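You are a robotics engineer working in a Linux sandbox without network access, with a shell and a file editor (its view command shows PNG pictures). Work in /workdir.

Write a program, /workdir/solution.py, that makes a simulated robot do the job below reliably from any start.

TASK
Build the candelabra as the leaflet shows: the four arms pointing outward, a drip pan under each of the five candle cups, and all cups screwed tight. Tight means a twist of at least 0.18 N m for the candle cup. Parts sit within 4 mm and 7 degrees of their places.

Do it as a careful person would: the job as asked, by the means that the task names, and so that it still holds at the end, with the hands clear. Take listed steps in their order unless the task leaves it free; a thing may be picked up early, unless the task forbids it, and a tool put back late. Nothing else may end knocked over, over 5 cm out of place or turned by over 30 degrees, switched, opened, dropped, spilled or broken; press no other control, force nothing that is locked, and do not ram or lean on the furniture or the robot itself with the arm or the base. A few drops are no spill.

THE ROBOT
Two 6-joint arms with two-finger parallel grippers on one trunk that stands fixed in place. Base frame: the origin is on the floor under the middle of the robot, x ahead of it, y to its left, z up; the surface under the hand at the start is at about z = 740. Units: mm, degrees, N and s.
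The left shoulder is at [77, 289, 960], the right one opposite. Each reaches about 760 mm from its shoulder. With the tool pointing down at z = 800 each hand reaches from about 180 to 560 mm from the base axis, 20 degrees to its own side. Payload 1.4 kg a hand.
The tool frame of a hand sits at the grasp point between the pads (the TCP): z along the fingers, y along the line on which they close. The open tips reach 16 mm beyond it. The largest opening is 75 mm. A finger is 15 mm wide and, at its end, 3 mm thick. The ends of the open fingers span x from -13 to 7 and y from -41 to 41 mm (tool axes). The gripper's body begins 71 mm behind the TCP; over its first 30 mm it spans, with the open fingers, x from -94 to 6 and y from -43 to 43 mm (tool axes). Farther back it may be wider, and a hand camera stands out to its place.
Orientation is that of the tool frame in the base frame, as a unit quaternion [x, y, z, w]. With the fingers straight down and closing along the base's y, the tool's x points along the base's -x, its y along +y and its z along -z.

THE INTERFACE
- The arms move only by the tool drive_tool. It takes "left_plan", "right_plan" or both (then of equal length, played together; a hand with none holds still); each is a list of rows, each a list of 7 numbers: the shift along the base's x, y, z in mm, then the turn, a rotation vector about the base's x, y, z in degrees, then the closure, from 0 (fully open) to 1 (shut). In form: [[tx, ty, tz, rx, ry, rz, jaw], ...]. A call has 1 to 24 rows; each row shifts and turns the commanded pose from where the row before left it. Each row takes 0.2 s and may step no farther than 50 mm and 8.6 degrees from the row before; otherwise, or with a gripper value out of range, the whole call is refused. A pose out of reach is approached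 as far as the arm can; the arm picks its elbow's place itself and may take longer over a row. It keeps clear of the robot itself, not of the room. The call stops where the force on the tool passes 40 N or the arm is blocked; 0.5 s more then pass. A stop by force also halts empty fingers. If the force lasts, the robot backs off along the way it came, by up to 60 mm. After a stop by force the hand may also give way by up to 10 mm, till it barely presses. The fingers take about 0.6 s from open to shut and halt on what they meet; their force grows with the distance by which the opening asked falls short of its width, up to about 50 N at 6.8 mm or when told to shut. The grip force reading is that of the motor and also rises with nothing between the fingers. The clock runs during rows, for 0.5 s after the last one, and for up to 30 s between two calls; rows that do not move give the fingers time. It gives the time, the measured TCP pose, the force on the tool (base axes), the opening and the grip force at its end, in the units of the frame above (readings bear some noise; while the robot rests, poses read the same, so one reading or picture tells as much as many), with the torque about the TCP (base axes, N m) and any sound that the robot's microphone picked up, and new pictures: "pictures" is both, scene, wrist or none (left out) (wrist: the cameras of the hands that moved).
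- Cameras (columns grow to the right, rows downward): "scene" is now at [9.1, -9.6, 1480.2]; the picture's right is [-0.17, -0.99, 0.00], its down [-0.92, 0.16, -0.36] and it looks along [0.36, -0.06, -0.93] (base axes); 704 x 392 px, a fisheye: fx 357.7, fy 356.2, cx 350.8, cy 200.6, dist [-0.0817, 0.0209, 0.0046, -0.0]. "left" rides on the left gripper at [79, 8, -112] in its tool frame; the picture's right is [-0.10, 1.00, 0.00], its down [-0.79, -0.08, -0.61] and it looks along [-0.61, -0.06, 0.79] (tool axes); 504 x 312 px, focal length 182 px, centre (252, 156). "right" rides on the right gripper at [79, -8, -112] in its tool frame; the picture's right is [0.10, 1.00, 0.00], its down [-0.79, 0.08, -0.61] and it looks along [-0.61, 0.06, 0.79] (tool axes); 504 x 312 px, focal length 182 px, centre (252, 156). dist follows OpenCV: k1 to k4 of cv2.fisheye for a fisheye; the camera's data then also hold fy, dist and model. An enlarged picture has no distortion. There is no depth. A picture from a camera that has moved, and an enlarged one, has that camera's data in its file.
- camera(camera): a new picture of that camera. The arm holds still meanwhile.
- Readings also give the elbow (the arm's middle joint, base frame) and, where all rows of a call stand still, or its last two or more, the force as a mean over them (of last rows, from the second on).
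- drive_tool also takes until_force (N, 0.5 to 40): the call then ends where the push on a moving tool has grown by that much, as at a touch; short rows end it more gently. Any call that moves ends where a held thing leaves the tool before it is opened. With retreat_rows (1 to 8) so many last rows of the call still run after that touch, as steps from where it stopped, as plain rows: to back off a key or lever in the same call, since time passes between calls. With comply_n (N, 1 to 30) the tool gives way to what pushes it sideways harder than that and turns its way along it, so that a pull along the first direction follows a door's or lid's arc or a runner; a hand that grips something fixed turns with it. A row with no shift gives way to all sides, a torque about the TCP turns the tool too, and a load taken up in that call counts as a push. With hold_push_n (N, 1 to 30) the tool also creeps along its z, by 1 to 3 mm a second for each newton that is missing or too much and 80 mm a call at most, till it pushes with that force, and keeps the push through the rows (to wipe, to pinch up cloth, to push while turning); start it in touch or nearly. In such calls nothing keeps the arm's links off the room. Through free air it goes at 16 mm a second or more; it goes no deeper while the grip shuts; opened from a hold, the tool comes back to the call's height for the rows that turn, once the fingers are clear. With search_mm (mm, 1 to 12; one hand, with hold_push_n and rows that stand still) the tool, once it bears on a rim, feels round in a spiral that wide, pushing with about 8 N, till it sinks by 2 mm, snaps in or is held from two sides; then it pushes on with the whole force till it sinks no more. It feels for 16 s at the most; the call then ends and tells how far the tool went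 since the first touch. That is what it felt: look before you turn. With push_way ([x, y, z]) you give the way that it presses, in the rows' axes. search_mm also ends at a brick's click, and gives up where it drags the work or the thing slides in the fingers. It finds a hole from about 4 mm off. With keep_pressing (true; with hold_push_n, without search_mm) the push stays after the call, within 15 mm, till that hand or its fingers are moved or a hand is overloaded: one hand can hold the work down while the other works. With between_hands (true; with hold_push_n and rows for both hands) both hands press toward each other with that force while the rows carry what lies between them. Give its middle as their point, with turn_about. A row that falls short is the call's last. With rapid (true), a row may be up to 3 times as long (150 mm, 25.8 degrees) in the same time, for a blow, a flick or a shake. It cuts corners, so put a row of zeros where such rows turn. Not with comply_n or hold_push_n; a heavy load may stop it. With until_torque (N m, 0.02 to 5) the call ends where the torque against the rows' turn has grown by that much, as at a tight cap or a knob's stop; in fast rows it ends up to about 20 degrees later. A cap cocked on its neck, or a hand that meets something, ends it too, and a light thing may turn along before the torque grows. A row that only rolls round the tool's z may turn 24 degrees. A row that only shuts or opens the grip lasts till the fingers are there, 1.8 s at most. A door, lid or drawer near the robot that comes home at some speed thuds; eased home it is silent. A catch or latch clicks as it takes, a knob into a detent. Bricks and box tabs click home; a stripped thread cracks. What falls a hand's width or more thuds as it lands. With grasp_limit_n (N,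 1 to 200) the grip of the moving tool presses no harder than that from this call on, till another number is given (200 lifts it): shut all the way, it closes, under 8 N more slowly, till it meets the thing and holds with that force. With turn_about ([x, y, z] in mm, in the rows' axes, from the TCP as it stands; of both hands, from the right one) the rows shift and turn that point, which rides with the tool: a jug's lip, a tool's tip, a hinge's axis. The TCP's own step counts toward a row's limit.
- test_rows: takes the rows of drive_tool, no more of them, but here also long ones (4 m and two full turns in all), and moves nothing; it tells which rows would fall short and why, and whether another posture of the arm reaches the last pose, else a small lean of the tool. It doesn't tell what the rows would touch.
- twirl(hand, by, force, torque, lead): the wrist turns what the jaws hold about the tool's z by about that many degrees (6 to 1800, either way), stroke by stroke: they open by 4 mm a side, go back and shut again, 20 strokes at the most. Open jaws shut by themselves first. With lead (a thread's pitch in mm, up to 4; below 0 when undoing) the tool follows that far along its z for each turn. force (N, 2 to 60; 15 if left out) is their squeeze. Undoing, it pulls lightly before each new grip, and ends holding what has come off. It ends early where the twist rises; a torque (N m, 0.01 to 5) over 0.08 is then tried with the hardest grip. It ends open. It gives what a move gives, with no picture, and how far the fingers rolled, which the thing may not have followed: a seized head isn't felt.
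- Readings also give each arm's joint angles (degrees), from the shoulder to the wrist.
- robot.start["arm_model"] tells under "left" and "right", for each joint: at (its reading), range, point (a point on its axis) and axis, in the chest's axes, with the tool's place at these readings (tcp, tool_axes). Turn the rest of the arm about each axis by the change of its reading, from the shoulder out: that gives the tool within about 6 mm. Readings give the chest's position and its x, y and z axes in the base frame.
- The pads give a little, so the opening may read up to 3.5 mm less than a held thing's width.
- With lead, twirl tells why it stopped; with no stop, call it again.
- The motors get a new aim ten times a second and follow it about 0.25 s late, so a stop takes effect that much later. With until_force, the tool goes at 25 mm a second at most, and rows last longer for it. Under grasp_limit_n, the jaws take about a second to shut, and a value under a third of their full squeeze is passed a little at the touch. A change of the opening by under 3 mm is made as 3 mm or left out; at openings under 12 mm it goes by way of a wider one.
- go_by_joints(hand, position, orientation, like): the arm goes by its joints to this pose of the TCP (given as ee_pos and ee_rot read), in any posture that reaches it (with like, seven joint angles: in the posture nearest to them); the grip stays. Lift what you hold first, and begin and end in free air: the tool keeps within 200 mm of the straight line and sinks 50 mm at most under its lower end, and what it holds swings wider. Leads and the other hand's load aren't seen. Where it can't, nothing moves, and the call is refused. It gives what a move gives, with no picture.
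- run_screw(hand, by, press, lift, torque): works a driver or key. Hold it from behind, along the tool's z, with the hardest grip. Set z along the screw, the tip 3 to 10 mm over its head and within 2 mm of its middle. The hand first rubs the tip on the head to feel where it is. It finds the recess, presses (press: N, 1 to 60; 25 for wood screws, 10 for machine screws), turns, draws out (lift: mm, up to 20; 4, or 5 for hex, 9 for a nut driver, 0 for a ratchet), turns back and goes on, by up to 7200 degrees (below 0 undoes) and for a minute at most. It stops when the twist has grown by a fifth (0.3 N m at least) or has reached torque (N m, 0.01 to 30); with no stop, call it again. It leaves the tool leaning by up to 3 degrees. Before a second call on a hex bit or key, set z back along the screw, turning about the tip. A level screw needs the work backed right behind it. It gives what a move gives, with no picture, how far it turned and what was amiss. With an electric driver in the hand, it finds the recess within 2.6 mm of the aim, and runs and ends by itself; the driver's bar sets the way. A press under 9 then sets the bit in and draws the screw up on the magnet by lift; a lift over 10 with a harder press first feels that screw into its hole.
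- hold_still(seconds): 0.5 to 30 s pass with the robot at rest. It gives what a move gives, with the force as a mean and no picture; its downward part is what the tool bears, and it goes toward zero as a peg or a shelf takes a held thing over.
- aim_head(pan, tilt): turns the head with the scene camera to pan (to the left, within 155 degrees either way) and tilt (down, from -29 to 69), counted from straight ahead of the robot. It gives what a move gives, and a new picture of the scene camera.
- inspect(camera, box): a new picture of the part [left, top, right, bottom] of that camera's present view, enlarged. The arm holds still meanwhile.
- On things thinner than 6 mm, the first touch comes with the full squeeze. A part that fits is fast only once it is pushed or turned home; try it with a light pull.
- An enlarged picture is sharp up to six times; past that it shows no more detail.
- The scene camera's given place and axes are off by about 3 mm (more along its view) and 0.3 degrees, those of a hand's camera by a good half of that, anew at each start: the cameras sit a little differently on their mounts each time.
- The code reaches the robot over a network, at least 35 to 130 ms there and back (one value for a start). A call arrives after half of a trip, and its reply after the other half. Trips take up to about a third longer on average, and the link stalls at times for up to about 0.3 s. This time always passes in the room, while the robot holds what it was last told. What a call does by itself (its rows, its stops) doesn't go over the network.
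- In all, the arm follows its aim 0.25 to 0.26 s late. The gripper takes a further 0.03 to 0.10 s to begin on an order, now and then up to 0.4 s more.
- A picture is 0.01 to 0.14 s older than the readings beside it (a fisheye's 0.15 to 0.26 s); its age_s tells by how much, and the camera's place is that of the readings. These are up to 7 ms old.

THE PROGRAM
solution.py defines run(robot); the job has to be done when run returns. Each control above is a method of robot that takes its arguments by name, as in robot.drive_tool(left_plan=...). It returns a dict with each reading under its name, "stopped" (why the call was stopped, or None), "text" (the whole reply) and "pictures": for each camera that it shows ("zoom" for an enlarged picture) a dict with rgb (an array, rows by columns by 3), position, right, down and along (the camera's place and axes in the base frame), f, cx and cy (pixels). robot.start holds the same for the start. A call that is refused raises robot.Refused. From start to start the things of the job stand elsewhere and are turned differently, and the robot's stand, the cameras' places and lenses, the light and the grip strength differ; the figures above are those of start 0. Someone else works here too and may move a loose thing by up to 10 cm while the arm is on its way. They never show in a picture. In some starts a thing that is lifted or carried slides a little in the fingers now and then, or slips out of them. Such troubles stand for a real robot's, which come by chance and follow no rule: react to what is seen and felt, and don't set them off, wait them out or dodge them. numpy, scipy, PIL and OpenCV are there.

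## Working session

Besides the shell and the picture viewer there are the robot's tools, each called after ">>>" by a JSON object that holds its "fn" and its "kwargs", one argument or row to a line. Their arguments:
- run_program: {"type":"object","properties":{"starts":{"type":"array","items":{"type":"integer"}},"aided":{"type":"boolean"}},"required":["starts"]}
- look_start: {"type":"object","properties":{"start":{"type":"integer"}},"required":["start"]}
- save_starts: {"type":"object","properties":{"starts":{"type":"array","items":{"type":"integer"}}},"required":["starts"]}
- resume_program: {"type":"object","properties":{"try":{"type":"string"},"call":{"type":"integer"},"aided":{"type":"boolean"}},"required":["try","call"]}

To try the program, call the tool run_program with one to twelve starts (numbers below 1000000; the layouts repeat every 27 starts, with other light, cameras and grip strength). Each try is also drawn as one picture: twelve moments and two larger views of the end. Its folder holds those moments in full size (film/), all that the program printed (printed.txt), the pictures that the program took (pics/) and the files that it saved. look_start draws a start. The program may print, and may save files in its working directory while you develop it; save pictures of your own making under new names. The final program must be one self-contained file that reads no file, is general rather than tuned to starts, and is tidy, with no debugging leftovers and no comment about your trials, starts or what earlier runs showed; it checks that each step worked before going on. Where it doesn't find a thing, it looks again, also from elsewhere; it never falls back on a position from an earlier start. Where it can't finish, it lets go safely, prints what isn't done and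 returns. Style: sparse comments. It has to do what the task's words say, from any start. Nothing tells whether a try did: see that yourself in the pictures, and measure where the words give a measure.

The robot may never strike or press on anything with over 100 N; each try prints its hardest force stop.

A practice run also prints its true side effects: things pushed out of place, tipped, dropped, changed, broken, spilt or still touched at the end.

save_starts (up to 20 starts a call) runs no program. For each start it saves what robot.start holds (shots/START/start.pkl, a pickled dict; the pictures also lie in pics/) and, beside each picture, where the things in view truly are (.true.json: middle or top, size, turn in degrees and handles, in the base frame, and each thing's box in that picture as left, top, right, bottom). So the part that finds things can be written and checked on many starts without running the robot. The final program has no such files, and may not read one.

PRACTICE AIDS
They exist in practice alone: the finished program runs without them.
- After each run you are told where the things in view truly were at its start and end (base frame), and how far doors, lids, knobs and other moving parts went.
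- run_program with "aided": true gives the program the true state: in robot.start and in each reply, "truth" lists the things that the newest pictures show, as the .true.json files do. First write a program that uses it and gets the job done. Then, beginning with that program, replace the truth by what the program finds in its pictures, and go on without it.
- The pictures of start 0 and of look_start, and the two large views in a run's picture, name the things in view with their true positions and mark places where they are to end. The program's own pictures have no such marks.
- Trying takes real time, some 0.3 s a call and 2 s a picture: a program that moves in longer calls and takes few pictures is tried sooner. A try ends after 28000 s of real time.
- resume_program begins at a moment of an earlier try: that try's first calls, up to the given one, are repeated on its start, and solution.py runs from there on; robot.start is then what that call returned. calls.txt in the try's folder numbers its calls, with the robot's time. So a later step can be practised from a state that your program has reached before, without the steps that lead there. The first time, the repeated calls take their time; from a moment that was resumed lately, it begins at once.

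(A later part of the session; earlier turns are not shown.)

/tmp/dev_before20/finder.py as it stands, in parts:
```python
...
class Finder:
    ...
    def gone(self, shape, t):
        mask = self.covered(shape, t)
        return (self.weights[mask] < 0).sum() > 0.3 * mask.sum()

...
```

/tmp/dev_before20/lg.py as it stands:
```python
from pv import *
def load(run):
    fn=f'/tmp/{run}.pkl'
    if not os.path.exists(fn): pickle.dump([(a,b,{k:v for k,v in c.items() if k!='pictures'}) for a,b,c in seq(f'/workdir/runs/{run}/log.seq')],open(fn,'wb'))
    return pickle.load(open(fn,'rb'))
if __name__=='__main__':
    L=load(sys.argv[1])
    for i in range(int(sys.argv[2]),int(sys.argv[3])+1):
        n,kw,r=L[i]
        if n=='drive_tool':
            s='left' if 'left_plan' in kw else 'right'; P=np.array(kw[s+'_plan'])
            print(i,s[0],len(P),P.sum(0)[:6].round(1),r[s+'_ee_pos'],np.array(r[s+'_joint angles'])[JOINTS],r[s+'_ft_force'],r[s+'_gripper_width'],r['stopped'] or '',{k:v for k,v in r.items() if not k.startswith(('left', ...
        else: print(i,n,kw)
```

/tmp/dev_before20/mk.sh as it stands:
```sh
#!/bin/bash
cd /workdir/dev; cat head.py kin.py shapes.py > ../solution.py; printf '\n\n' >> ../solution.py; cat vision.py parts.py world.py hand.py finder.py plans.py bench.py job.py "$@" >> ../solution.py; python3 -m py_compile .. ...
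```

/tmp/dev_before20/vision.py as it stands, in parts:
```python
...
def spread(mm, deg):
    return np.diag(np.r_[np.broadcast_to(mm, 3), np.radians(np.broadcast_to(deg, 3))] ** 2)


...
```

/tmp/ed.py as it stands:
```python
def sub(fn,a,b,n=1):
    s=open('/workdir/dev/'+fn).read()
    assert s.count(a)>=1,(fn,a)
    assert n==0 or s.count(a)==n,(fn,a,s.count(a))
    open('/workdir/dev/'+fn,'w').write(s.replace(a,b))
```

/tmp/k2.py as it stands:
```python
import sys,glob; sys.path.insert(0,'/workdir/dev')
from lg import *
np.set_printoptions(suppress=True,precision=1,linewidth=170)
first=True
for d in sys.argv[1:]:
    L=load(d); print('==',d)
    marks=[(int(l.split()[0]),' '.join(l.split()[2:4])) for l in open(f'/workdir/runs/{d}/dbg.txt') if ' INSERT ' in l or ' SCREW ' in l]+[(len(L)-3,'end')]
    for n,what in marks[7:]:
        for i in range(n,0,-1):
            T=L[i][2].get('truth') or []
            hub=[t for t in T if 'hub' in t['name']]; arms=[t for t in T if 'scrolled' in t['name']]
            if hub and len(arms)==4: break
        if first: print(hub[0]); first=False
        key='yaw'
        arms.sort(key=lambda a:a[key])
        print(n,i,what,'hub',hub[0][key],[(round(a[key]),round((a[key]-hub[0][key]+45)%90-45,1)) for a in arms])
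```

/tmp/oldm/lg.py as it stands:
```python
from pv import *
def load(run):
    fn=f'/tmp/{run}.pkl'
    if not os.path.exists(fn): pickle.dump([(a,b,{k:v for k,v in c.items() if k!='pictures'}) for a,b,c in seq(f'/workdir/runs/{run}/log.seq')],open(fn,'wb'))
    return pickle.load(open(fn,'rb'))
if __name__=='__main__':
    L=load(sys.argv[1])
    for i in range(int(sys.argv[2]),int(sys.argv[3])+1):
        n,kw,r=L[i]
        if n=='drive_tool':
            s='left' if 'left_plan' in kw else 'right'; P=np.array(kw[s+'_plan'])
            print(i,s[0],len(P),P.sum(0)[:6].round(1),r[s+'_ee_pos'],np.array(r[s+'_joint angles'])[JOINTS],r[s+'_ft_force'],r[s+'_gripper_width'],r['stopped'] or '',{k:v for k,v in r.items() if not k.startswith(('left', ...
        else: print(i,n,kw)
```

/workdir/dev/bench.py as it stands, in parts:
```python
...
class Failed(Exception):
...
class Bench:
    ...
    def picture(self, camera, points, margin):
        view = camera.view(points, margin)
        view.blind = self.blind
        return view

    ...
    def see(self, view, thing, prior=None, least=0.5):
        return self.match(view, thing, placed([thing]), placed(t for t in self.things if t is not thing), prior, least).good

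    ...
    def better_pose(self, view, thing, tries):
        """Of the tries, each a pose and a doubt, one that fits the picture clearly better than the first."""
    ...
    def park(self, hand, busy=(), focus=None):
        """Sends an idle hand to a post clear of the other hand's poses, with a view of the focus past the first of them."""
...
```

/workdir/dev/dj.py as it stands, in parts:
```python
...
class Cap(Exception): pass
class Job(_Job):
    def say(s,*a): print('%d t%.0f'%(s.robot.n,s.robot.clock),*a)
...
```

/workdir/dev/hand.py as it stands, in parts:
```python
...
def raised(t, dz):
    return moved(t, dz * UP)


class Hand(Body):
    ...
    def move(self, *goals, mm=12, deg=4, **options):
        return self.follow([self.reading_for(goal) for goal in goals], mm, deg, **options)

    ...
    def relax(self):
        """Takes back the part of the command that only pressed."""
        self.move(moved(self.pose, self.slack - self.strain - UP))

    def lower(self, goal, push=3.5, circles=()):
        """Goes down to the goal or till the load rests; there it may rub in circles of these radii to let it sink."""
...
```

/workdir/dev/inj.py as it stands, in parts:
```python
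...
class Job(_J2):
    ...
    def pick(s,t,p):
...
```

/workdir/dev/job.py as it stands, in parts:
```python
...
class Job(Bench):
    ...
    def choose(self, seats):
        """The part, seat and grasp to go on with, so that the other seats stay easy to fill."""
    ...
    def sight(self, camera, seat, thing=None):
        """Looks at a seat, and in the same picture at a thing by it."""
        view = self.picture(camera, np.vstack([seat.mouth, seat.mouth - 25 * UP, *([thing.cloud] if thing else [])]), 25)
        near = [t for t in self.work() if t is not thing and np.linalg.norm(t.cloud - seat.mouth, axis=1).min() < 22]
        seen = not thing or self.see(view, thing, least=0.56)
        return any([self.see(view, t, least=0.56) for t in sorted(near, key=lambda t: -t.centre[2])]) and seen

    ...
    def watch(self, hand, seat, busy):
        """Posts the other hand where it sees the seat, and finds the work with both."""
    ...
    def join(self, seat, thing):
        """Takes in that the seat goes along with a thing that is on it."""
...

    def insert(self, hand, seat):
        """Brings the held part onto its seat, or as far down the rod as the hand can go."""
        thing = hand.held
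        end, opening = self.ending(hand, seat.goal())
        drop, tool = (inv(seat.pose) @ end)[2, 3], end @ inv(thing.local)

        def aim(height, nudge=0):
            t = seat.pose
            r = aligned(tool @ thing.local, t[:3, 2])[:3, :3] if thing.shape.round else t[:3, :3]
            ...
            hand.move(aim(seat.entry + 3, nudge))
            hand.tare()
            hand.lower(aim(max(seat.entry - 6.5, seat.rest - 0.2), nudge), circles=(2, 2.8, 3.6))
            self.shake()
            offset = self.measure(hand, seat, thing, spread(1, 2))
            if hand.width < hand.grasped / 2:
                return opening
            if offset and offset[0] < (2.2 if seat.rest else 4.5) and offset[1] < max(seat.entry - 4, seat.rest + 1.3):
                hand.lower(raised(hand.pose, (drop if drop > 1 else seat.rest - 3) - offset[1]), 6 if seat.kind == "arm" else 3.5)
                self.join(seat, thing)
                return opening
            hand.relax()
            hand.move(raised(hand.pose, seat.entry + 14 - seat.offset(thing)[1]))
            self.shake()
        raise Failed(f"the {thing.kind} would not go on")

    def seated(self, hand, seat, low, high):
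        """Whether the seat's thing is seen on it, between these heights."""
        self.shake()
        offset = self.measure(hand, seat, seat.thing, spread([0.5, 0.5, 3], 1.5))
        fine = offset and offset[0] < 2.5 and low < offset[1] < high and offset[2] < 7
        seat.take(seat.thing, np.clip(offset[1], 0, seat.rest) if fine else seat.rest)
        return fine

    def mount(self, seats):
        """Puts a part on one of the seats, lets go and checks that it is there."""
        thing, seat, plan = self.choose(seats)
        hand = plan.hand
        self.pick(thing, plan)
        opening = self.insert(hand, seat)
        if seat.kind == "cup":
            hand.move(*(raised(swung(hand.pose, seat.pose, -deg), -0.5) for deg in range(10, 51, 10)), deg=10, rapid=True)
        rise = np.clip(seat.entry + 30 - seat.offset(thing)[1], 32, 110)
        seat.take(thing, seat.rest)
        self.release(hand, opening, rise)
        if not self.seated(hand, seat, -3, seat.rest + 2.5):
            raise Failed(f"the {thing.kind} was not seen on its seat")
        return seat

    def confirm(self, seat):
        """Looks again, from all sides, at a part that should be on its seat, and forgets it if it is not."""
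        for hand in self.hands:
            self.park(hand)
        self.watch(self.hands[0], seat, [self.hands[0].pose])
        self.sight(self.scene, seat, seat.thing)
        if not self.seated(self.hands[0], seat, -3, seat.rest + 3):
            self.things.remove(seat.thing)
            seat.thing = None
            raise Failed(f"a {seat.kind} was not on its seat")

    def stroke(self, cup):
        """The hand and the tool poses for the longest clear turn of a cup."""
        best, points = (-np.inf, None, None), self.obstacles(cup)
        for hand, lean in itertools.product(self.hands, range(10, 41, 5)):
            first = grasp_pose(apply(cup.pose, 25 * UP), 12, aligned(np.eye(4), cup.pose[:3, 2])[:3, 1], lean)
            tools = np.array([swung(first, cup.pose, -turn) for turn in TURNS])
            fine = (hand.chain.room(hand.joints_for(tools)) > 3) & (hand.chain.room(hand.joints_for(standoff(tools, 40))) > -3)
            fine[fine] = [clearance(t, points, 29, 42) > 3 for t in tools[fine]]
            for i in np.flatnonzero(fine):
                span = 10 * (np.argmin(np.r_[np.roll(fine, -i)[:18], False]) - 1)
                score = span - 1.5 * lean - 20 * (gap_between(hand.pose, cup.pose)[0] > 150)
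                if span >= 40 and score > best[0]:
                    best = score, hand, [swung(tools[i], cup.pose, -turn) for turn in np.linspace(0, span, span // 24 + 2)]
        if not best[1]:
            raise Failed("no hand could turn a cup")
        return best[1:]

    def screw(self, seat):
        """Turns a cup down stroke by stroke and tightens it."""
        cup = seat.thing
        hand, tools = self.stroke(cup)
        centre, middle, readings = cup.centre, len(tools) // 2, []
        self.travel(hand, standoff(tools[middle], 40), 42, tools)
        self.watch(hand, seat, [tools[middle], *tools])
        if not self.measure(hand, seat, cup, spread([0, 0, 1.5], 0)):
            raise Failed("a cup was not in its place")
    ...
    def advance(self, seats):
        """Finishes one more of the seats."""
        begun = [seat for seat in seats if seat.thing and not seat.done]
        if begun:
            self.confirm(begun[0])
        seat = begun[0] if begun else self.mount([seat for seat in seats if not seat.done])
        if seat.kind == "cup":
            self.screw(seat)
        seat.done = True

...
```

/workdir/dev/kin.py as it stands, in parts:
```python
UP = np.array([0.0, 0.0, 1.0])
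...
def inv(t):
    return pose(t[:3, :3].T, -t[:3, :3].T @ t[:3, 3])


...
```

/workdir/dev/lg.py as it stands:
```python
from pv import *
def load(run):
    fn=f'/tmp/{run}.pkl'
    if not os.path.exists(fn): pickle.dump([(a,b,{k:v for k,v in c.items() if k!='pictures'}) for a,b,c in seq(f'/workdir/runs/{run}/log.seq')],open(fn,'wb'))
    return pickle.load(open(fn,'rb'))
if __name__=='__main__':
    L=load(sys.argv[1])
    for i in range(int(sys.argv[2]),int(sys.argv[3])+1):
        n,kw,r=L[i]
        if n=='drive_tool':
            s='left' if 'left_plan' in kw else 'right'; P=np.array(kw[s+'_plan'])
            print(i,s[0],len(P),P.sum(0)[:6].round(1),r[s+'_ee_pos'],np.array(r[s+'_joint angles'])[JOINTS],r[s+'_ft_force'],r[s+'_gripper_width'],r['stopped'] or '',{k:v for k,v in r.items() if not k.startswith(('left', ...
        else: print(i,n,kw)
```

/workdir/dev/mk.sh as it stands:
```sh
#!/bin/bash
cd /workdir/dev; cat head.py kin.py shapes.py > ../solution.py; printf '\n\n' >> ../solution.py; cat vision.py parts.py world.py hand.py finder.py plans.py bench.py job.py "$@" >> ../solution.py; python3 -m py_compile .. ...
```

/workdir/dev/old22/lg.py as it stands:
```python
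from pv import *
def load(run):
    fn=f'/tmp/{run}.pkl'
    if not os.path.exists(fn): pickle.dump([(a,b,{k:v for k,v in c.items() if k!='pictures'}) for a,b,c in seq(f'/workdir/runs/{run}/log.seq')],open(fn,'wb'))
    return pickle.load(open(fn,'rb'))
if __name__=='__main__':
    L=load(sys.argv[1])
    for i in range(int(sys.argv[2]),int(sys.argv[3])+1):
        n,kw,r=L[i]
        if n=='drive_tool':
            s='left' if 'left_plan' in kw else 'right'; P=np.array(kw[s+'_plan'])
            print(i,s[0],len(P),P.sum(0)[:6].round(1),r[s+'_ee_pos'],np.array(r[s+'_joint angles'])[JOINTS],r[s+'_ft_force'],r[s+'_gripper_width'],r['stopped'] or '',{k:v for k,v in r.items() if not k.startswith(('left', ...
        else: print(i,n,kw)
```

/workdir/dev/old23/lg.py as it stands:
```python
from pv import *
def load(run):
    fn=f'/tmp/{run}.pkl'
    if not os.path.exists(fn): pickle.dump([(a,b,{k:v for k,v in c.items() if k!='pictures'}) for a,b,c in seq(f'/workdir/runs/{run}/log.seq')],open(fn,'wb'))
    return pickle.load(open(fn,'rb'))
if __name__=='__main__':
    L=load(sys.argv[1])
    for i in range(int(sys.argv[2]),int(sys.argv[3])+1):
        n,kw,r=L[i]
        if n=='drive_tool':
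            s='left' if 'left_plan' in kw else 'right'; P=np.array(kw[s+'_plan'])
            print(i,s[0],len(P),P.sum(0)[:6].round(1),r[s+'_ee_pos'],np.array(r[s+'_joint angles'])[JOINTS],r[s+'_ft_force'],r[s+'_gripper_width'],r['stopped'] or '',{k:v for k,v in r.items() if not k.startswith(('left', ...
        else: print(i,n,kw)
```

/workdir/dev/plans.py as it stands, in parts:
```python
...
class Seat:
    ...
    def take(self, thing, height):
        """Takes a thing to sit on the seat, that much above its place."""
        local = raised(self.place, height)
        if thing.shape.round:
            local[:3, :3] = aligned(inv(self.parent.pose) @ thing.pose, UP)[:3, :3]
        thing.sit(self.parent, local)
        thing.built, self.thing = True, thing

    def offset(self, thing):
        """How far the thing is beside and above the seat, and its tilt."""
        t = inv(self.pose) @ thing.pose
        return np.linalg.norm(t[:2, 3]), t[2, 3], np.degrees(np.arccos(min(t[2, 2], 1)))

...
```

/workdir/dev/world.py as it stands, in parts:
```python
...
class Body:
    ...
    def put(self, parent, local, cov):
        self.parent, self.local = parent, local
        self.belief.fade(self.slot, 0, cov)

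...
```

View /tmp/m.png

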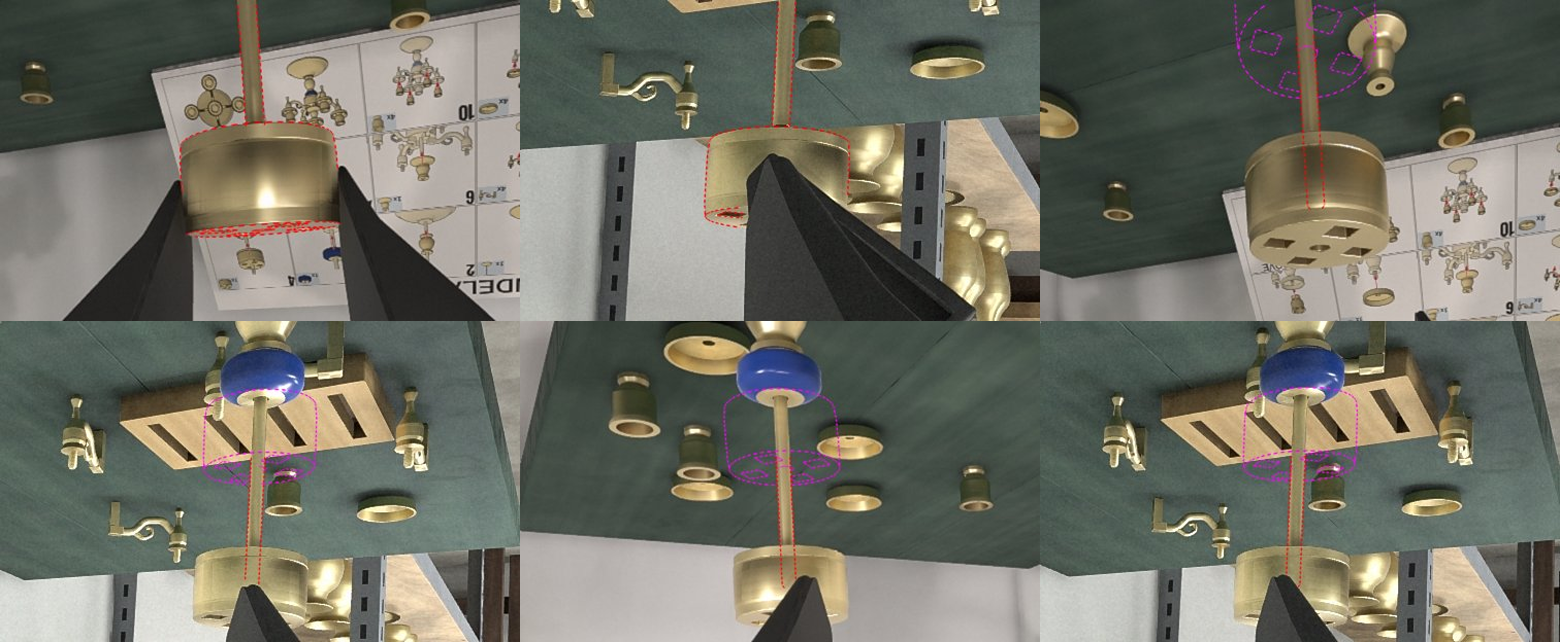

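```bash
cd /workdir/runs; for r in 023_*; do echo $r; grep -E "SKEW|drive " $r/dbg.txt | cut -c1-190; done | head -150; python3 /tmp/k2.py 023_* 2>&1 | tail -15
```

```text
023_start27
578 t672   drive True h 4.5 [0.   0.   0.33 0.34] [0.   0.04]
868 t1017   drive True h 4.1 [0.   0.   0.34 0.33] [-0.01 -0.04]
874 t1021   SKEW -2.3 ['40.9', '-48.7', '131.2', '-141.1*'] true [-49.0] [-50.0, -142.0, 130.0, 41.0]
952 t1145   drive True h 4.1 [0.   0.   0.2  0.34 0.36] [-0.02  0.01]
958 t1149   SKEW -5.0 ['41.1', '-48.9', '126.0*', '-141.0'] true [-49.0] [-50.0, -141.0, 126.0, 41.0]
965 t1159   SKEW -3.3 ['41.2', '-49.1', '127.6*', '-141.1'] true [-49.0] [-49.0, -141.0, 127.0, 41.0]
972 t1168   SKEW -2.2 ['41.1', '-49.2', '128.7*', '-141.0'] true [-49.0] [-49.0, -141.0, 128.0, 41.0]
1073 t1322   drive True h 4.0 [0.   0.   0.23 0.22 0.17 0.35 0.4 ] [0.02 0.03]
1079 t1326   SKEW -1.1 ['37.9*', '-48.7', '129.0', '-141.1'] true [-50.0] [-50.0, -141.0, 128.0, 37.0]
1157 t1451   drive True h 4.0 [0.   0.   0.41 0.33] [0.01 0.  ]
1163 t1456   SKEW 1.9 ['39.1', '-48.3*', '129.9', '-140.2'] true [-49.0] [-49.0, -141.0, 129.0, 39.0]
023_start29
639 t724   drive True h 4.3 [0.   0.   0.23 0.32 0.36] [ 0.   -0.01]
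879 t1013   drive True h 4.0 [0.   0.   0.22 0.39 0.29 0.43] [0.02 0.06]
885 t1018   SKEW -5.2 ['135.3', '44.9', '-44.9', '-140.1*'] true [-135.0] [45.0, 135.0, -45.0, -140.0]
892 t1027   SKEW -2.7 ['135.1', '44.8', '-44.8', '-137.6*'] true [-135.0] [45.0, 135.0, -45.0, -138.0]
899 t1036   SKEW -1.0 ['135.0', '44.7', '-44.9', '-136.0*'] true [-135.0] [45.0, 135.0, -45.0, -136.0]
976 t1166   drive True h 4.0 [0.   0.   0.33 0.36] [ 0.03 -0.03]
982 t1171   SKEW -4.2 ['134.8', '40.6*', '-45.0', '-136.4'] true [-135.0] [40.0, 135.0, -45.0, -136.0]
989 t1180   SKEW -3.4 ['134.9', '41.5*', '-44.9', '-136.2'] true [-135.0] [41.0, 135.0, -45.0, -136.0]
996 t1189   SKEW -1.5 ['135.0', '43.4*', '-44.9', '-136.2'] true [-135.0] [44.0, 135.0, -45.0, -136.0]
1072 t1314   drive True h 4.0 [0.   0.   0.37 0.3 ] [ 0.   -0.02]
1078 t1318   SKEW 1.2 ['134.8*', '43.1', '-44.7', '-136.5'] true [-135.0] [43.0, 135.0, -45.0, -136.0]
1201 t1501   drive True h 3.9 [0.   0.   0.36 0.31] [0.02 0.03]
1207 t1506   SKEW 0.0 ['134.7', '42.6', '-46.5*', '-136.5'] true [-135.0] [43.0, 135.0, -47.0, -137.0]
023_start30
581 t704   drive True h 4.7 [0.   0.   0.19 0.26 0.32 0.28 0.32] [0.04 0.01]
813 t991   drive True h 3.9 [0.   0.   0.37 0.31] [-0.02 -0.05]
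819 t995   SKEW -1.7 ['-52.1', '-143.6*', '128.0', '38.5'] true [-52.0] [128.0, -52.0, 38.0, -144.0]
895 t1116   drive True h 4.0 [0.   0.   0.17 0.25 0.37 0.3 ] [-0.01  0.06]
901 t1121   SKEW -3.3 ['-56.2*', '-144.4', '127.1', '37.2'] true [-52.0] [127.0, -56.0, 37.0, -144.0]
908 t1131   SKEW -2.4 ['-55.1*', '-144.2', '127.3', '37.4'] true [-52.0] [127.0, -55.0, 38.0, -144.0]
983 t1252   drive True h 4.1 [0.   0.   0.41 0.38] [0.05 0.02]
989 t1257   SKEW -1.5 ['-55.8', '-145.5', '123.0*', '36.3'] true [-53.0] [123.0, -55.0, 37.0, -145.0]
1067 t1384   drive True h 4.1 [0.   0.   0.25 0.36 0.42] [0.   0.04]
1073 t1388   SKEW 0.3 ['-57.3', '-146.8', '122.4', '33.0*'] true [-55.0] [123.0, -57.0, 33.0, -147.0]
023_start31
548 t634   drive True h 4.7 [0.   0.   0.15 0.27 0.3  0.38] [ 0.01 -0.01]
776 t904   drive True h 3.8 [0.   0.   0.16 0.26 0.35 0.32] [0.01 0.03]
782 t908   SKEW -3.5 ['47.0', '-46.2*', '-132.1', '137.2'] true [-42.0] [-132.0, -46.0, 48.0, 138.0]
789 t918   SKEW -0.9 ['47.3', '-43.6*', '-132.1', '137.2'] true [-42.0] [-132.0, -43.0, 48.0, 138.0]
865 t1037   drive True h 3.9 [0.   0.   0.21 0.37 0.29 0.2  0.39] [0.   0.01]
871 t1042   SKEW -2.1 ['47.5', '-43.8', '-134.9*', '137.2'] true [-42.0] [-135.0, -44.0, 48.0, 137.0]
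946 t1158   drive True h 4.0 [0.   0.   0.2  0.16 0.35 0.34] [-0.04  0.02]
952 t1163   SKEW -2.8 ['47.6', '-43.9', '-133.8', '133.3*'] true [-42.0] [-135.0, -44.0, 48.0, 134.0]
959 t1172   SKEW -2.1 ['47.7', '-43.9', '-134.5', '134.0*'] true [-42.0] [-135.0, -44.0, 48.0, 134.0]
1042 t1310   drive True h 4.0 [0.   0.   0.27 0.34 0.26 0.16 0.23] [ 0.   -0.03]
1048 t1314   SKEW 2.2 ['47.2*', '-44.6', '-135.0', '134.1'] true [-43.0] [-135.0, -44.0, 47.0, 135.0]
023_start33
560 t697   drive True h 4.7 [0.   0.   0.22 0.3  0.33] [0.03 0.01]
803 t1009   drive True h 3.9 [0.   0.   0.35 0.31] [0.06 0.05]
809 t1014   SKEW -0.3 ['-140.9', '129.0', '-51.3*', '38.5'] true [-52.0] [38.0, -52.0, 128.0, -142.0]
886 t1143   drive True h 4.0 [0.   0.   0.23 0.31 0.36] [0.02 0.01]
892 t1147   SKEW -3.2 ['-141.0', '125.0*', '-51.8', '37.9'] true [-52.0] [38.0, -52.0, 124.0, -142.0]
899 t1157   SKEW -2.6 ['-141.1', '125.7*', '-51.7', '37.9'] true [-52.0] [38.0, -52.0, 125.0, -142.0]
986 t1300   drive True h 4.0 [0.   0.   0.24 0.25 0.39 0.5 ] [0.05 0.04]
992 t1305   SKEW -3.0 ['-144.6*', '126.5', '-51.4', '38.4'] true [-52.0] [38.0, -52.0, 126.0, -145.0]
999 t1315   SKEW -2.7 ['-144.2*', '126.5', '-51.4', '38.5'] true [-52.0] [38.0, -52.0, 126.0, -145.0]
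1006 t1325   SKEW -2.5 ['-143.8*', '126.6', '-51.4', '38.6'] true [-52.0] [38.0, -52.0, 126.0, -144.0]
1085 t1455   drive True h 4.1 [0.   0.   0.32 0.31] [0.05 0.03]
1091 t1460   SKEW 0.1 ['-143.4', '126.7', '-51.4', '36.8*'] true [-52.0] [36.0, -52.0, 126.0, -144.0]
023_start35
569 t667   drive True h 4.8 [0.   0.   0.31 0.25 0.31] [0.04 0.02]
808 t946   drive True h 4.0 [0.   0.   0.17 0.29 0.22 0.33 0.21] [0.   0.03]
814 t951   SKEW -4.6 ['41.0', '-143.0*', '-48.0', '131.6'] true [42.0] [132.0, 41.0, -143.0, -48.0]
821 t960   SKEW -3.1 ['41.3', '-141.3*', '-47.8', '131.9'] true [42.0] [132.0, 42.0, -141.0, -48.0]
828 t970   SKEW -2.0 ['41.5', '-140.0*', '-47.6', '132.1'] true [42.0] [132.0, 42.0, -140.0, -48.0]
904 t1091   drive True h 4.1 [0.   0.   0.19 0.32 0.37] [-0.03 -0.02]
911 t1098   SKEW -1.4 ['40.2', '-141.1', '-51.1*', '130.7'] true [41.0] [131.0, 40.0, -141.0, -51.0]
993 t1236   drive True h 4.2 [0.   0.   0.32 0.31] [ 0.02 -0.02]
999 t1240   SKEW -0.6 ['38.8', '-142.9', '-52.8', '126.6*'] true [39.0] [127.0, 39.0, -143.0, -53.0]
1078 t1362   drive True h 4.1 [0.   0.   0.23 0.38 0.32] [0.04 0.01]
1084 t1367   SKEW -1.9 ['34.7*', '-143.3', '-53.4', '126.3'] true [38.0] [126.0, 35.0, -143.0, -53.0]
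023_start39
637 t817   drive True h 4.7 [0.   0.   0.25 0.34 0.35] [0.02 0.05]
874 t1136   drive True h 4.0 [0.   0.   0.28 0.43 0.23 0.13 0.21] [0.01 0.02]
880 t1140   SKEW -4.6 ['-142.2*', '-47.3', '132.4', '41.4'] true [-138.0] [132.0, -142.0, 42.0, -48.0]
887 t1151   SKEW -1.5 ['-139.2*', '-47.4', '132.4', '41.8'] true [-138.0] [132.0, -139.0, 42.0, -48.0]
965 t1279   drive True h 4.0 [0.   0.   0.16 0.29 0.35 0.32] [ 0.02 -0.01]
971 t1284   SKEW -0.7 ['-139.4', '-49.2*', '132.0', '41.5'] true [-138.0] [132.0, -140.0, 42.0, -50.0]
1057 t1424   drive True h 4.1 [0.   0.   0.41 0.43] [0.02 0.02]
1063 t1428   SKEW 0.9 ['-139.4', '-49.2', '131.7*', '41.2'] true [-138.0] [132.0, -140.0, 42.0, -49.0]
1140 t1559   drive True h 4.0 [0.   0.   0.15 0.36 0.34] [ 0.04 -0.03]
1146 t1563   SKEW -2.8 ['-139.5', '-49.2', '131.7', '38.1*'] true [-138.0] [132.0, -140.0, 38.0, -49.0]
1153 t1573   SKEW -2.2 ['-139.5', '-49.1', '131.8', '38.7*'] true [-138.0] [132.0, -140.0, 39.0, -49.0]
023_start40
515 t612   drive True h 4.3 [0.   0.   0.36 0.32] [-0.01  0.01]
758 t920   drive True h 4.0 [0.   0.   0.29 0.23 0.16 0.26 0.32] [0.03 0.02]
764 t924   SKEW -4.1 ['-42.0', '-136.4*', '47.3', '137.7'] true [-43.0] [-137.0, 47.0, -42.0, 137.0]
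771 t935   SKEW -2.5 ['-42.1', '-134.9*', '47.3', '137.6'] true [-43.0] [-135.0, 48.0, -42.0, 137.0]
864 t1094   drive True h 4.1 [0.   0.   0.19 0.42 0.39] [0.07 0.01]
870 t1099   SKEW -3.2 ['-42.2', '-134.7', '47.0', '133.8*'] true [-43.0] [-135.0, 47.0, -42.0, 134.0]
877 t1108   SKEW -2.6 ['-42.1', '-134.6', '47.1', '134.5*'] true [-43.0] [-135.0, 47.0, -42.0, 134.0]
960 t1243   drive True h 4.1 [0.   0.   0.3  0.39] [0.02 0.04]
966 t1248   SKEW -0.9 ['-42.0', '-135.1', '44.0*', '134.4'] true [-43.0] [-135.0, 44.0, -43.0, 135.0]
1042 t1374   drive True h 4.0 [0.   0.   0.32 0.33] [0.01 0.02]
1048 t1379   SKEW 2.7 ['-42.8*', '-135.3', '44.1', '134.5'] true [-43.0] [-135.0, 44.0, -43.0, 135.0]
1055 t1389   SKEW 2.6 ['-42.9*', '-135.3', '44.1', '134.5'] true [-43.0] [-135.0, 44.0, -43.0, 135.0]
023_start41
568 t656   drive True h 4.8 [0.   0.   0.23 0.34 0.32] [ 0.03 -0.01]
807 t936   drive True h 4.0 [0.   0.   0.24 0.23 0.26 0.33 0.42] [-0.01  0.05]
813 t941   SKEW -0.1 ['47.9', '-42.1', '-132.1*', '138.3'] true [48.0] [-132.0, 138.0, 48.0, -42.0]
903 t1077   drive True h 4.0 [0.   0.   0.26 0.38 0.38] [0.   0.04]
909 t1081   SKEW -3.8 ['47.9', '-45.9*', '-132.2', '138.1'] true [48.0] [-132.0, 138.0, 48.0, -46.0]
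917 t1094   SKEW -3.6 ['47.9', '-45.7*', '-132.2', '138.0'] true [48.0] [-132.0, 138.0, 48.0, -45.0]
925 t1108   SKEW -3.1 ['47.8', '-45.4*', '-132.3', '138.0'] true [48.0] [-132.0, 138.0, 48.0, -45.0]
1007 t1239   drive True h 4.0 [0.   0.   0.33 0.37] [0.05 0.06]
1013 t1244   SKEW -2.1 ['47.8', '-44.9', '-132.1', '135.7*'] true [48.0] [-132.0, 136.0, 48.0, -45.0]
1093 t1369   drive True h 4.2 [0.   0.   0.22 0.26 0.3  0.38] [-0.05  0.05]
1099 t1373   SKEW -1.5 ['44.4*', '-44.9', '-132.3', '135.9'] true [48.0] [-132.0, 136.0, 44.0, -45.0]
023_start42
542 t636   drive True h 4.3 [0.   0.   0.3  0.31] [0.04 0.  ]
772 t908   drive True h 4.1 [0.   0.   0.16 0.22 0.33 0.35] [0.02 0.04]
778 t913   SKEW -0.8 ['-151.9*', '-60.0', '28.8', '118.9'] true [121.0] [-151.0, 31.0, 120.0, -59.0]
854 t1034   drive True h 4.2 [0.   0.   0.19 0.18 0.31 0.36] [0.01 0.04]
860 t1038   SKEW -2.3 ['-151.9', '-63.5*', '28.8', '118.8'] true [120.0] [-152.0, 30.0, 120.0, -63.0]
939 t1166   drive True h 4.2 [0.   0.   0.36 0.43] [0.04 0.01]
945 t1170   SKEW -3.1 ['-153.6', '-64.5', '27.6', '113.3*'] true [119.0] [-153.0, 28.0, 114.0, -64.0]
952 t1180   SKEW -1.9 ['-153.4', '-64.2', '27.9', '114.7*'] true [119.0] [-153.0, 29.0, 115.0, -64.0]
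1029 t1309   drive True h 4.1 [0.   0.   0.22 0.35 0.35] [0.01 0.01]
1035 t1313   SKEW 0.1 ['-154.5', '-65.2', '24.9*', '114.4'] true [118.0] [-154.0, 25.0, 115.0, -65.0]
023_start45
553 t698   drive True h 4.3 [0.   0.   0.29 0.37 0.4 ] [ 0.04 -0.01]
808 t1022   drive True h 4.0 [0.   0.   0.28 0.23 0.2  0.24 0.38] [0.02 0.  ]
814 t1027   SKEW -4.8 ['-146.4*', '-51.6', '128.3', '38.3'] true [39.0] [-146.0, 129.0, 39.0, -51.0]
821 t1037   SKEW 0.7 ['-141.1*', '-51.7', '128.2', '38.2'] true [39.0] [-140.0, 129.0, 39.0, -51.0]
907 t1178   drive True h 4.1 [0.   0.   0.22 0.47 0.58] [0.03 0.04]
913 t1183   SKEW 0.3 ['-141.4', '-51.7*', '128.0', '37.9'] true [39.0] [-141.0, 129.0, 38.0, -51.0]
989 t1315   drive True h 4.0 [0.   0.   0.19 0.43 0.43] [ 0.   -0.04]
996 t1322   SKEW -1.5 ['-142.1', '-51.8', '126.4*', '37.0'] true [39.0] [-142.0, 127.0, 38.0, -51.0]
1074 t1451   drive True h 4.1 [0.   0.   0.18 0.28 0.38 0.34] [0.   0.03]
1080 t1456   SKEW -4.2 ['-142.2', '-51.6', '126.5', '33.5*'] true [39.0] [-142.0, 127.0, 34.0, -51.0]
1087 t1466   SKEW -2.5 ['-142.4', '-51.7', '126.5', '35.2*'] true [39.0] [-142.0, 127.0, 36.0, -51.0]
023_start64
499 499 SCREW right hub 43.0 [(-137, 0.0), (-47, 0.0), (43, 0.0), (133, 0.0)]
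582 582 INSERT pan hub 39.0 [(-141, 0.0), (-51, 0.0), (39, 0.0), (129, 0.0)]
618 618 INSERT pan hub 39.0 [(-141, 0.0), (-51, 0.0), (39, 0.0), (129, 0.0)]
658 658 INSERT pan hub 39.0 [(-141, 0.0), (-51, 0.0), (39, 0.0), (129, 0.0)]
697 697 INSERT pan hub 39.0 [(-141, 0.0), (-51, 0.0), (39, 0.0), (129, 0.0)]
738 738 INSERT cup hub 39.0 [(-141, 0.0), (-51, 0.0), (39, 0.0), (129, 0.0)]
763 763 SCREW right hub 39.0 [(-141, 0.0), (-51, 0.0), (39, 0.0), (129, 0.0)]
830 830 INSERT cup hub 39.0 [(-140, 1.0), (-51, 0.0), (39, 0.0), (129, 0.0)]
854 854 SCREW right hub 39.0 [(-141, 0.0), (-51, 0.0), (39, 0.0), (129, 0.0)]
922 922 INSERT cup hub 39.0 [(-141, 0.0), (-51, 0.0), (38, -1.0), (129, 0.0)]
947 947 SCREW right hub 39.0 [(-141, 0.0), (-51, 0.0), (38, -1.0), (128, -1.0)]
1005 1005 INSERT cup hub 39.0 [(-142, -1.0), (-51, 0.0), (38, -1.0), (127, -2.0)]
1031 1031 SCREW left hub 39.0 [(-142, -1.0), (-51, 0.0), (37, -2.0), (127, -2.0)]
1086 1086 end hub 39.0 [(-142, -1.0), (-51, 0.0), (36, -3.0), (127, -2.0)]
== 023_start64
```

```bash
cd /workdir/dev; cat ins.py; for k in stem bead hub arm neck pan cup; do echo $k; cat ../runs/02[123]_*/dbg.txt | grep -E "INSERT|inserted" | grep -A1 "INSERT $k" | grep inserted | sed 's/.*inserted *\[ *//' | awk '{printf "%.0f\n",$2}' | sort -n | uniq -c | awk '{printf "%s:%s ",$2,$1}'; echo; done
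```

```text
import sys,re,glob
for d in sorted(glob.glob('/workdir/runs/%s_start*'%sys.argv[1]),key=lambda s:int(s.split('start')[1])):
    o=[];cur=None
    for l in open(d+'/dbg.txt'):
        if ' TAKE ' in l: w=l.split(); side=l.split('] ')[1][0]; lean=w[w.index('lean')+1]
        if ' INSERT ' in l: w=l.split(); cur=[w[0],w[3],0]
        elif cur and ' measure ' in l: cur[2]+=1
        elif cur and ' inserted ' in l: o.append('%s%s'%(cur[1][:2],'' if cur[2]==2 else '[%s %s%s x%.1f]'%(cur[0],side,lean,cur[2]/2))); cur=None
    print(d.split('start')[1],' '.join(o))
stem
7:1 38:1 39:3 40:9 41:1 47:4 48:10 56:1 
bead
7:4 8:18 9:2 15:1 16:4 17:1 
hub
-2:1 -1:13 -0:10 0:3 8:2 70:1 
arm
-3:13 -2:16 -1:41 -0:32 0:12 1:1 41:1 56:1 
neck
-1:4 -0:4 0:12 1:7 16:1 47:1 57:1 68:1 
pan
-4:1 -2:15 -1:50 -0:28 0:27 1:16 2:3 42:1 
cup
-63:1 2:5 3:40 4:68 5:27 42:1 
```

```bash
cd /workdir/dev; python3 - <<'E'
exec(open('/tmp/ed.py').read())
sub('job.py','''                hand.lower(raised(hand.pose, (drop if drop > 1 else seat.rest - 3) - offset[1]), 6 if seat.kind == "arm" else 3.5)
                self.join(seat, thing)
                return opening
            hand.relax()
''','''                if self.sink(hand, seat, drop):
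                    return opening
            hand.relax()
''')
sub('job.py','''    def insert(self, hand, seat):''','''    def sink(self, hand, seat, drop):
        """Lowers a part that has gone on, to its seat or to the height drop, and works it past any snag."""
        thing = hand.held
        for circles in ((1.2, 2), (1.6, 2.4), (2, 2.8), ()):
            goal = raised(hand.pose, (drop if drop > 1 else seat.rest - 3) - seat.offset(thing)[1])
            hand.lower(goal, 6 if seat.kind == "arm" else 3.5)
            if seat.offset(thing)[1] < drop + seat.rest + 6:
                self.join(seat, thing)
                return True
            hand.lower(raised(hand.pose, -5), circles=circles)
        return False

    def insert(self, hand, seat):''')
sub('job.py','''    def mount(self, seats):
        """Puts a part on one of the seats, lets go and checks that it is there."""
        thing, seat, plan = self.choose(seats)
        hand = plan.hand
        self.pick(thing, plan)
        opening = self.insert(hand, seat)
''','''    def mount(self, hand, seat):
        """Puts the held part on its seat, lets go and checks that it is there."""
        thing = hand.held
        opening = self.insert(hand, seat)
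''')
sub('job.py','''            raise Failed(f"the {thing.kind} was not seen on its seat")
        return seat

    def confirm(self, seat):
        """Looks again, from all sides, at a part that should be on its seat, and forgets it if it is not."""
        for hand in self.hands:
            self.park(hand)
        self.watch(self.hands[0], seat, [self.hands[0].pose])
        self.sight(self.scene, seat, seat.thing)
        if not self.seated(self.hands[0], seat, -3, seat.rest + 3):
            self.things.remove(seat.thing)
            seat.thing = None
            raise Failed(f"a {seat.kind} was not on its seat")
''','''            raise Failed(f"the {thing.kind} was not seen on its seat")

    def hangs(self, seat):
        """Whether the seat's thing is seen caught above its place."""
        thing = seat.thing
        tries = [(thing.pose, spread(0.5, 0.7)), *((raised(thing.pose, h), spread(2, 5)) for h in np.arange(2, seat.entry + 4, 4))]
        for hand in self.hands:
            view = self.picture(hand.camera, np.vstack([thing.cloud, thing.cloud + seat.entry * UP]), 15)
            if better := self.better_pose(view, thing, tries):
                thing.put(seat.parent, inv(seat.parent.pose) @ better[0], better[1])
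                return self.see(view, thing)
        return False

    def remount(self, seat):
        """Takes a part that hangs above its seat off and puts it on anew."""
        thing = seat.thing
        plan = self.plan(thing, [seat.goal()])[0]
        if not plan.hand:
            raise Failed(f"the {thing.kind} could not be taken again")
        self.take(thing, plan)
        thing.built, seat.thing = False, None
        plan.hand.move(raised(plan.hand.pose, seat.entry + 25 - seat.offset(thing)[1]), mm=5)
        self.mount(plan.hand, seat)

    def confirm(self, seat):
        """Looks again, from all sides, at a part that should be on its seat, and forgets it if it is gone."""
        seat.take(seat.thing, np.clip(seat.offset(seat.thing)[1], 0, seat.rest))
        for hand in self.hands:
            self.park(hand)
        self.watch(self.hands[0], seat, [self.hands[0].pose])
        self.sight(self.scene, seat, seat.thing)
        if self.seated(self.hands[0], seat, -3, seat.rest + 3):
            return
        if not self.hangs(seat):
            self.things.remove(seat.thing)
            seat.thing = None
            raise Failed(f"a {seat.kind} was not on its seat")
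        self.remount(seat)
''')
sub('job.py','''        begun = [seat for seat in seats if seat.thing and not seat.done]
        if begun:
            self.confirm(begun[0])
        seat = begun[0] if begun else self.mount([seat for seat in seats if not seat.done])
''','''        seats = [seat for seat in seats if not seat.done]
        if seat := next((seat for seat in seats if seat.thing), None):
            self.confirm(seat)
        else:
            thing, seat, plan = self.choose(seats)
            self.pick(thing, plan)
            self.mount(plan.hand, seat)
''')
E
cat rp.py; cat inj.py; sed -n 205,222p ../runs/023_start64/calls.txt | cut -c1-120
```

```text
"""Offline replay of a run with its own solution.py; usage: rp.py run last_call hookfile"""
import sys,os,types,pickle
run,last=sys.argv[1],int(sys.argv[2])
os.makedirs('/tmp/rp'+run,exist_ok=True); os.chdir('/tmp/rp'+run)
G={'__name__':'sol'}
exec(compile(open(f'/workdir/runs/{run}/solution.py').read(),'sol','exec'),G)
G['REPLAY']=(run,10**6)
G['LAST']=last
class Stop(BaseException): pass
_ga=G['Rec'].__getattr__
def ga(s,name):
    if s.n>=last: raise Stop()
    return _ga(s,name)
G['Rec'].__getattr__=ga
G['pickle']=types.SimpleNamespace(load=pickle.load,dump=lambda *a:None)
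G['strip']=lambda r:None
exec(open('/workdir/dev/'+sys.argv[3]).read(),G)
class R:
    class Refused(Exception): pass
    start=None
try: G['run'](R)
except Stop: pass
_J2=Job
class Job(_J2):
    todo=None
    def pick(s,t,p):
        _J2.pick(s,t,p)
        if s.todo is None:
            s.rng=np.random.default_rng(int(abs(s.robot.start['left_ee_pos'][0])*10)); s.todo=['arm',*s.rng.choice(['stem','neck','hub','bead'],1),*s.rng.choice(['cup','pan'],1)]; s.shoved=False
        if t.kind in s.todo and s.foot.pose[:3,3].round(-1).tolist()==s.site.round(-1).tolist() and s.inside(t.centre)>110 and (t.kind!='arm' or len(s.work())>4):
            s.todo.remove(t.kind); h=p.hand; s.say('INJECT',t.kind,t.centre.round())
            g=raised(h.pose,25); ax=t.pose[:3,0] if t.kind=='arm' else h.pose[:3,1]
            for a in (35,-35,20,-20,0):
                e=shifted(np.r_[0,0,0,np.radians(a)*ax],t.centre+25*UP)@g
                if h.chain.room(h.joints_for(e))>3 and clearance(e,s.obstacles(t),0,75)>6: break
            h.move(g,e); h.grip(h.width+20); h.held=None; s.things.remove(t); h.move(raised(h.pose,20))
            raise Failed('injected')
    def choose(s,seats):
        for t in s.loose(seats[0].kind):
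            if t.pose[2,2]<.9 and s.todo is not None and not s.shoved: s.shoved=True; s.shove(t); break
        return _J2.choose(s,seats)
205 240.7 s drive_tool
206 241.5 s drive_tool
207 242.3 s drive_tool
208 243.1 s drive_tool
209 247.1 s drive_tool
210 247.8 s drive_tool
211 247.9 s inspect
212 248.1 s inspect
213 249.5 s drive_tool
214 250.3 s drive_tool
215 251.2 s drive_tool
216 252.0 s drive_tool
217 254.0 s drive_tool
218 255.2 s drive_tool
219 255.2 s inspect
220 255.4 s inspect
221 255.6 s inspect
222 260.3 s drive_tool
```

```bash
cd /workdir/dev; cat > /tmp/t64.py <<'E'
REPLAY=('023_start64',212)
_J3=Job
class Job(_J3):
    def fill(s,kind,places):
        if kind=='arm': raise Cap()
        return _J3.fill(s,kind,places)
    def hangs(s,seat):
        r=_J3.hangs(s,seat); s.say('HANGS',r,np.array(seat.offset(seat.thing))); return r
E
./mk.sh rec.py dj.py /tmp/t64.py
```

```text
(no output)
```

>>> {"fn": "resume_program", "kwargs": {
  "try": "023_start64",
  "call": 212,
  "aided": true
}}

```text
start 64: the program ran to its end; ended at 301 s after 49 calls; force stops 0; side effects: none; picture: runs/024_start64/film.png
truly, at the start (base frame, mm): candelabra foot middle [546.0, -128.0, 830.0], turned 133.0 degrees; chased stem middle [633.0, 166.0, 762.0], turned 134.0 degrees; blue bead middle [367.0, 339.0, 749.0], turned 135.0 degrees; arm hub middle [737.0, 297.0, 753.0], turned -34.0 degrees; flanged neck middle [535.0, 0.0, 758.0], turned 77.0 degrees; scrolled arm middle [563.0, 175.0, 766.0], turned -102.0 degrees; drip pan middle [450.0, 45.0, 746.0], turned 91.0 degrees; scrolled arm middle [411.0, 110.0, 766.0], turned -11.0 degrees; drip pan middle [439.0, -397.0, 746.0], turned -67.0 degrees; scrolled arm middle [356.0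, 250.0, 766.0], turned -92.0 degrees; drip pan middle [512.0, -259.0, 746.0], turned -57.0 degrees; scrolled arm middle [608.0, 386.0, 766.0], turned 141.0 degrees; drip pan middle [386.0, -153.0, 746.0], turned -172.0 degrees; drip pan middle [565.0, -385.0, 746.0], turned 22.0 degrees; candle cup middle [371.0, 32.0, 756.0], turned 154.0 degrees; candle cup middle [626.0, 52.0, 756.0], turned -95.0 degrees
truly, at the end (base frame, mm): candelabra foot middle [379.0, -8.0, 830.0], turned 123.0 degrees; chased stem middle [378.0, -8.0, 796.0], turned 102.0 degrees; blue bead middle [379.0, -8.0, 828.0], turned 84.0 degrees; arm hub middle [379.0, -8.0, 850.0], turned -42.0 degrees; flanged neck middle [535.0, 0.0, 758.0], turned 77.0 degrees; scrolled arm middle [563.0, 175.0, 766.0], turned -102.0 degrees; drip pan middle [408.0, 440.0, 746.0], turned 142.0 degrees; scrolled arm middle [411.0, 110.0, 766.0], turned -11.0 degrees; scrolled arm middle [356.0, 250.0, 766.0], turned -92.0 degrees; drip pan middle [512.0, -259.0, 746.0], turned -57.0 degrees; scrolled arm middle [608.0, 386.0, 766.0], turned 141.0 degrees; drip pan middle [386.0, -153.0, 746.0], turned -172.0 degrees; drip pan middle [565.0, -385.0, 746.0], turned 22.0 degrees; candle cup middle [469.0, 341.0, 756.0], turned -166.0 degrees; candle cup middle [626.0, 52.0, 756.0], turned -95.0 degrees; candle cup middle [412.0, -297.0, 756.0], turned -52.0 degrees
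CAP
calls 261 clock 301 0 troubles
```

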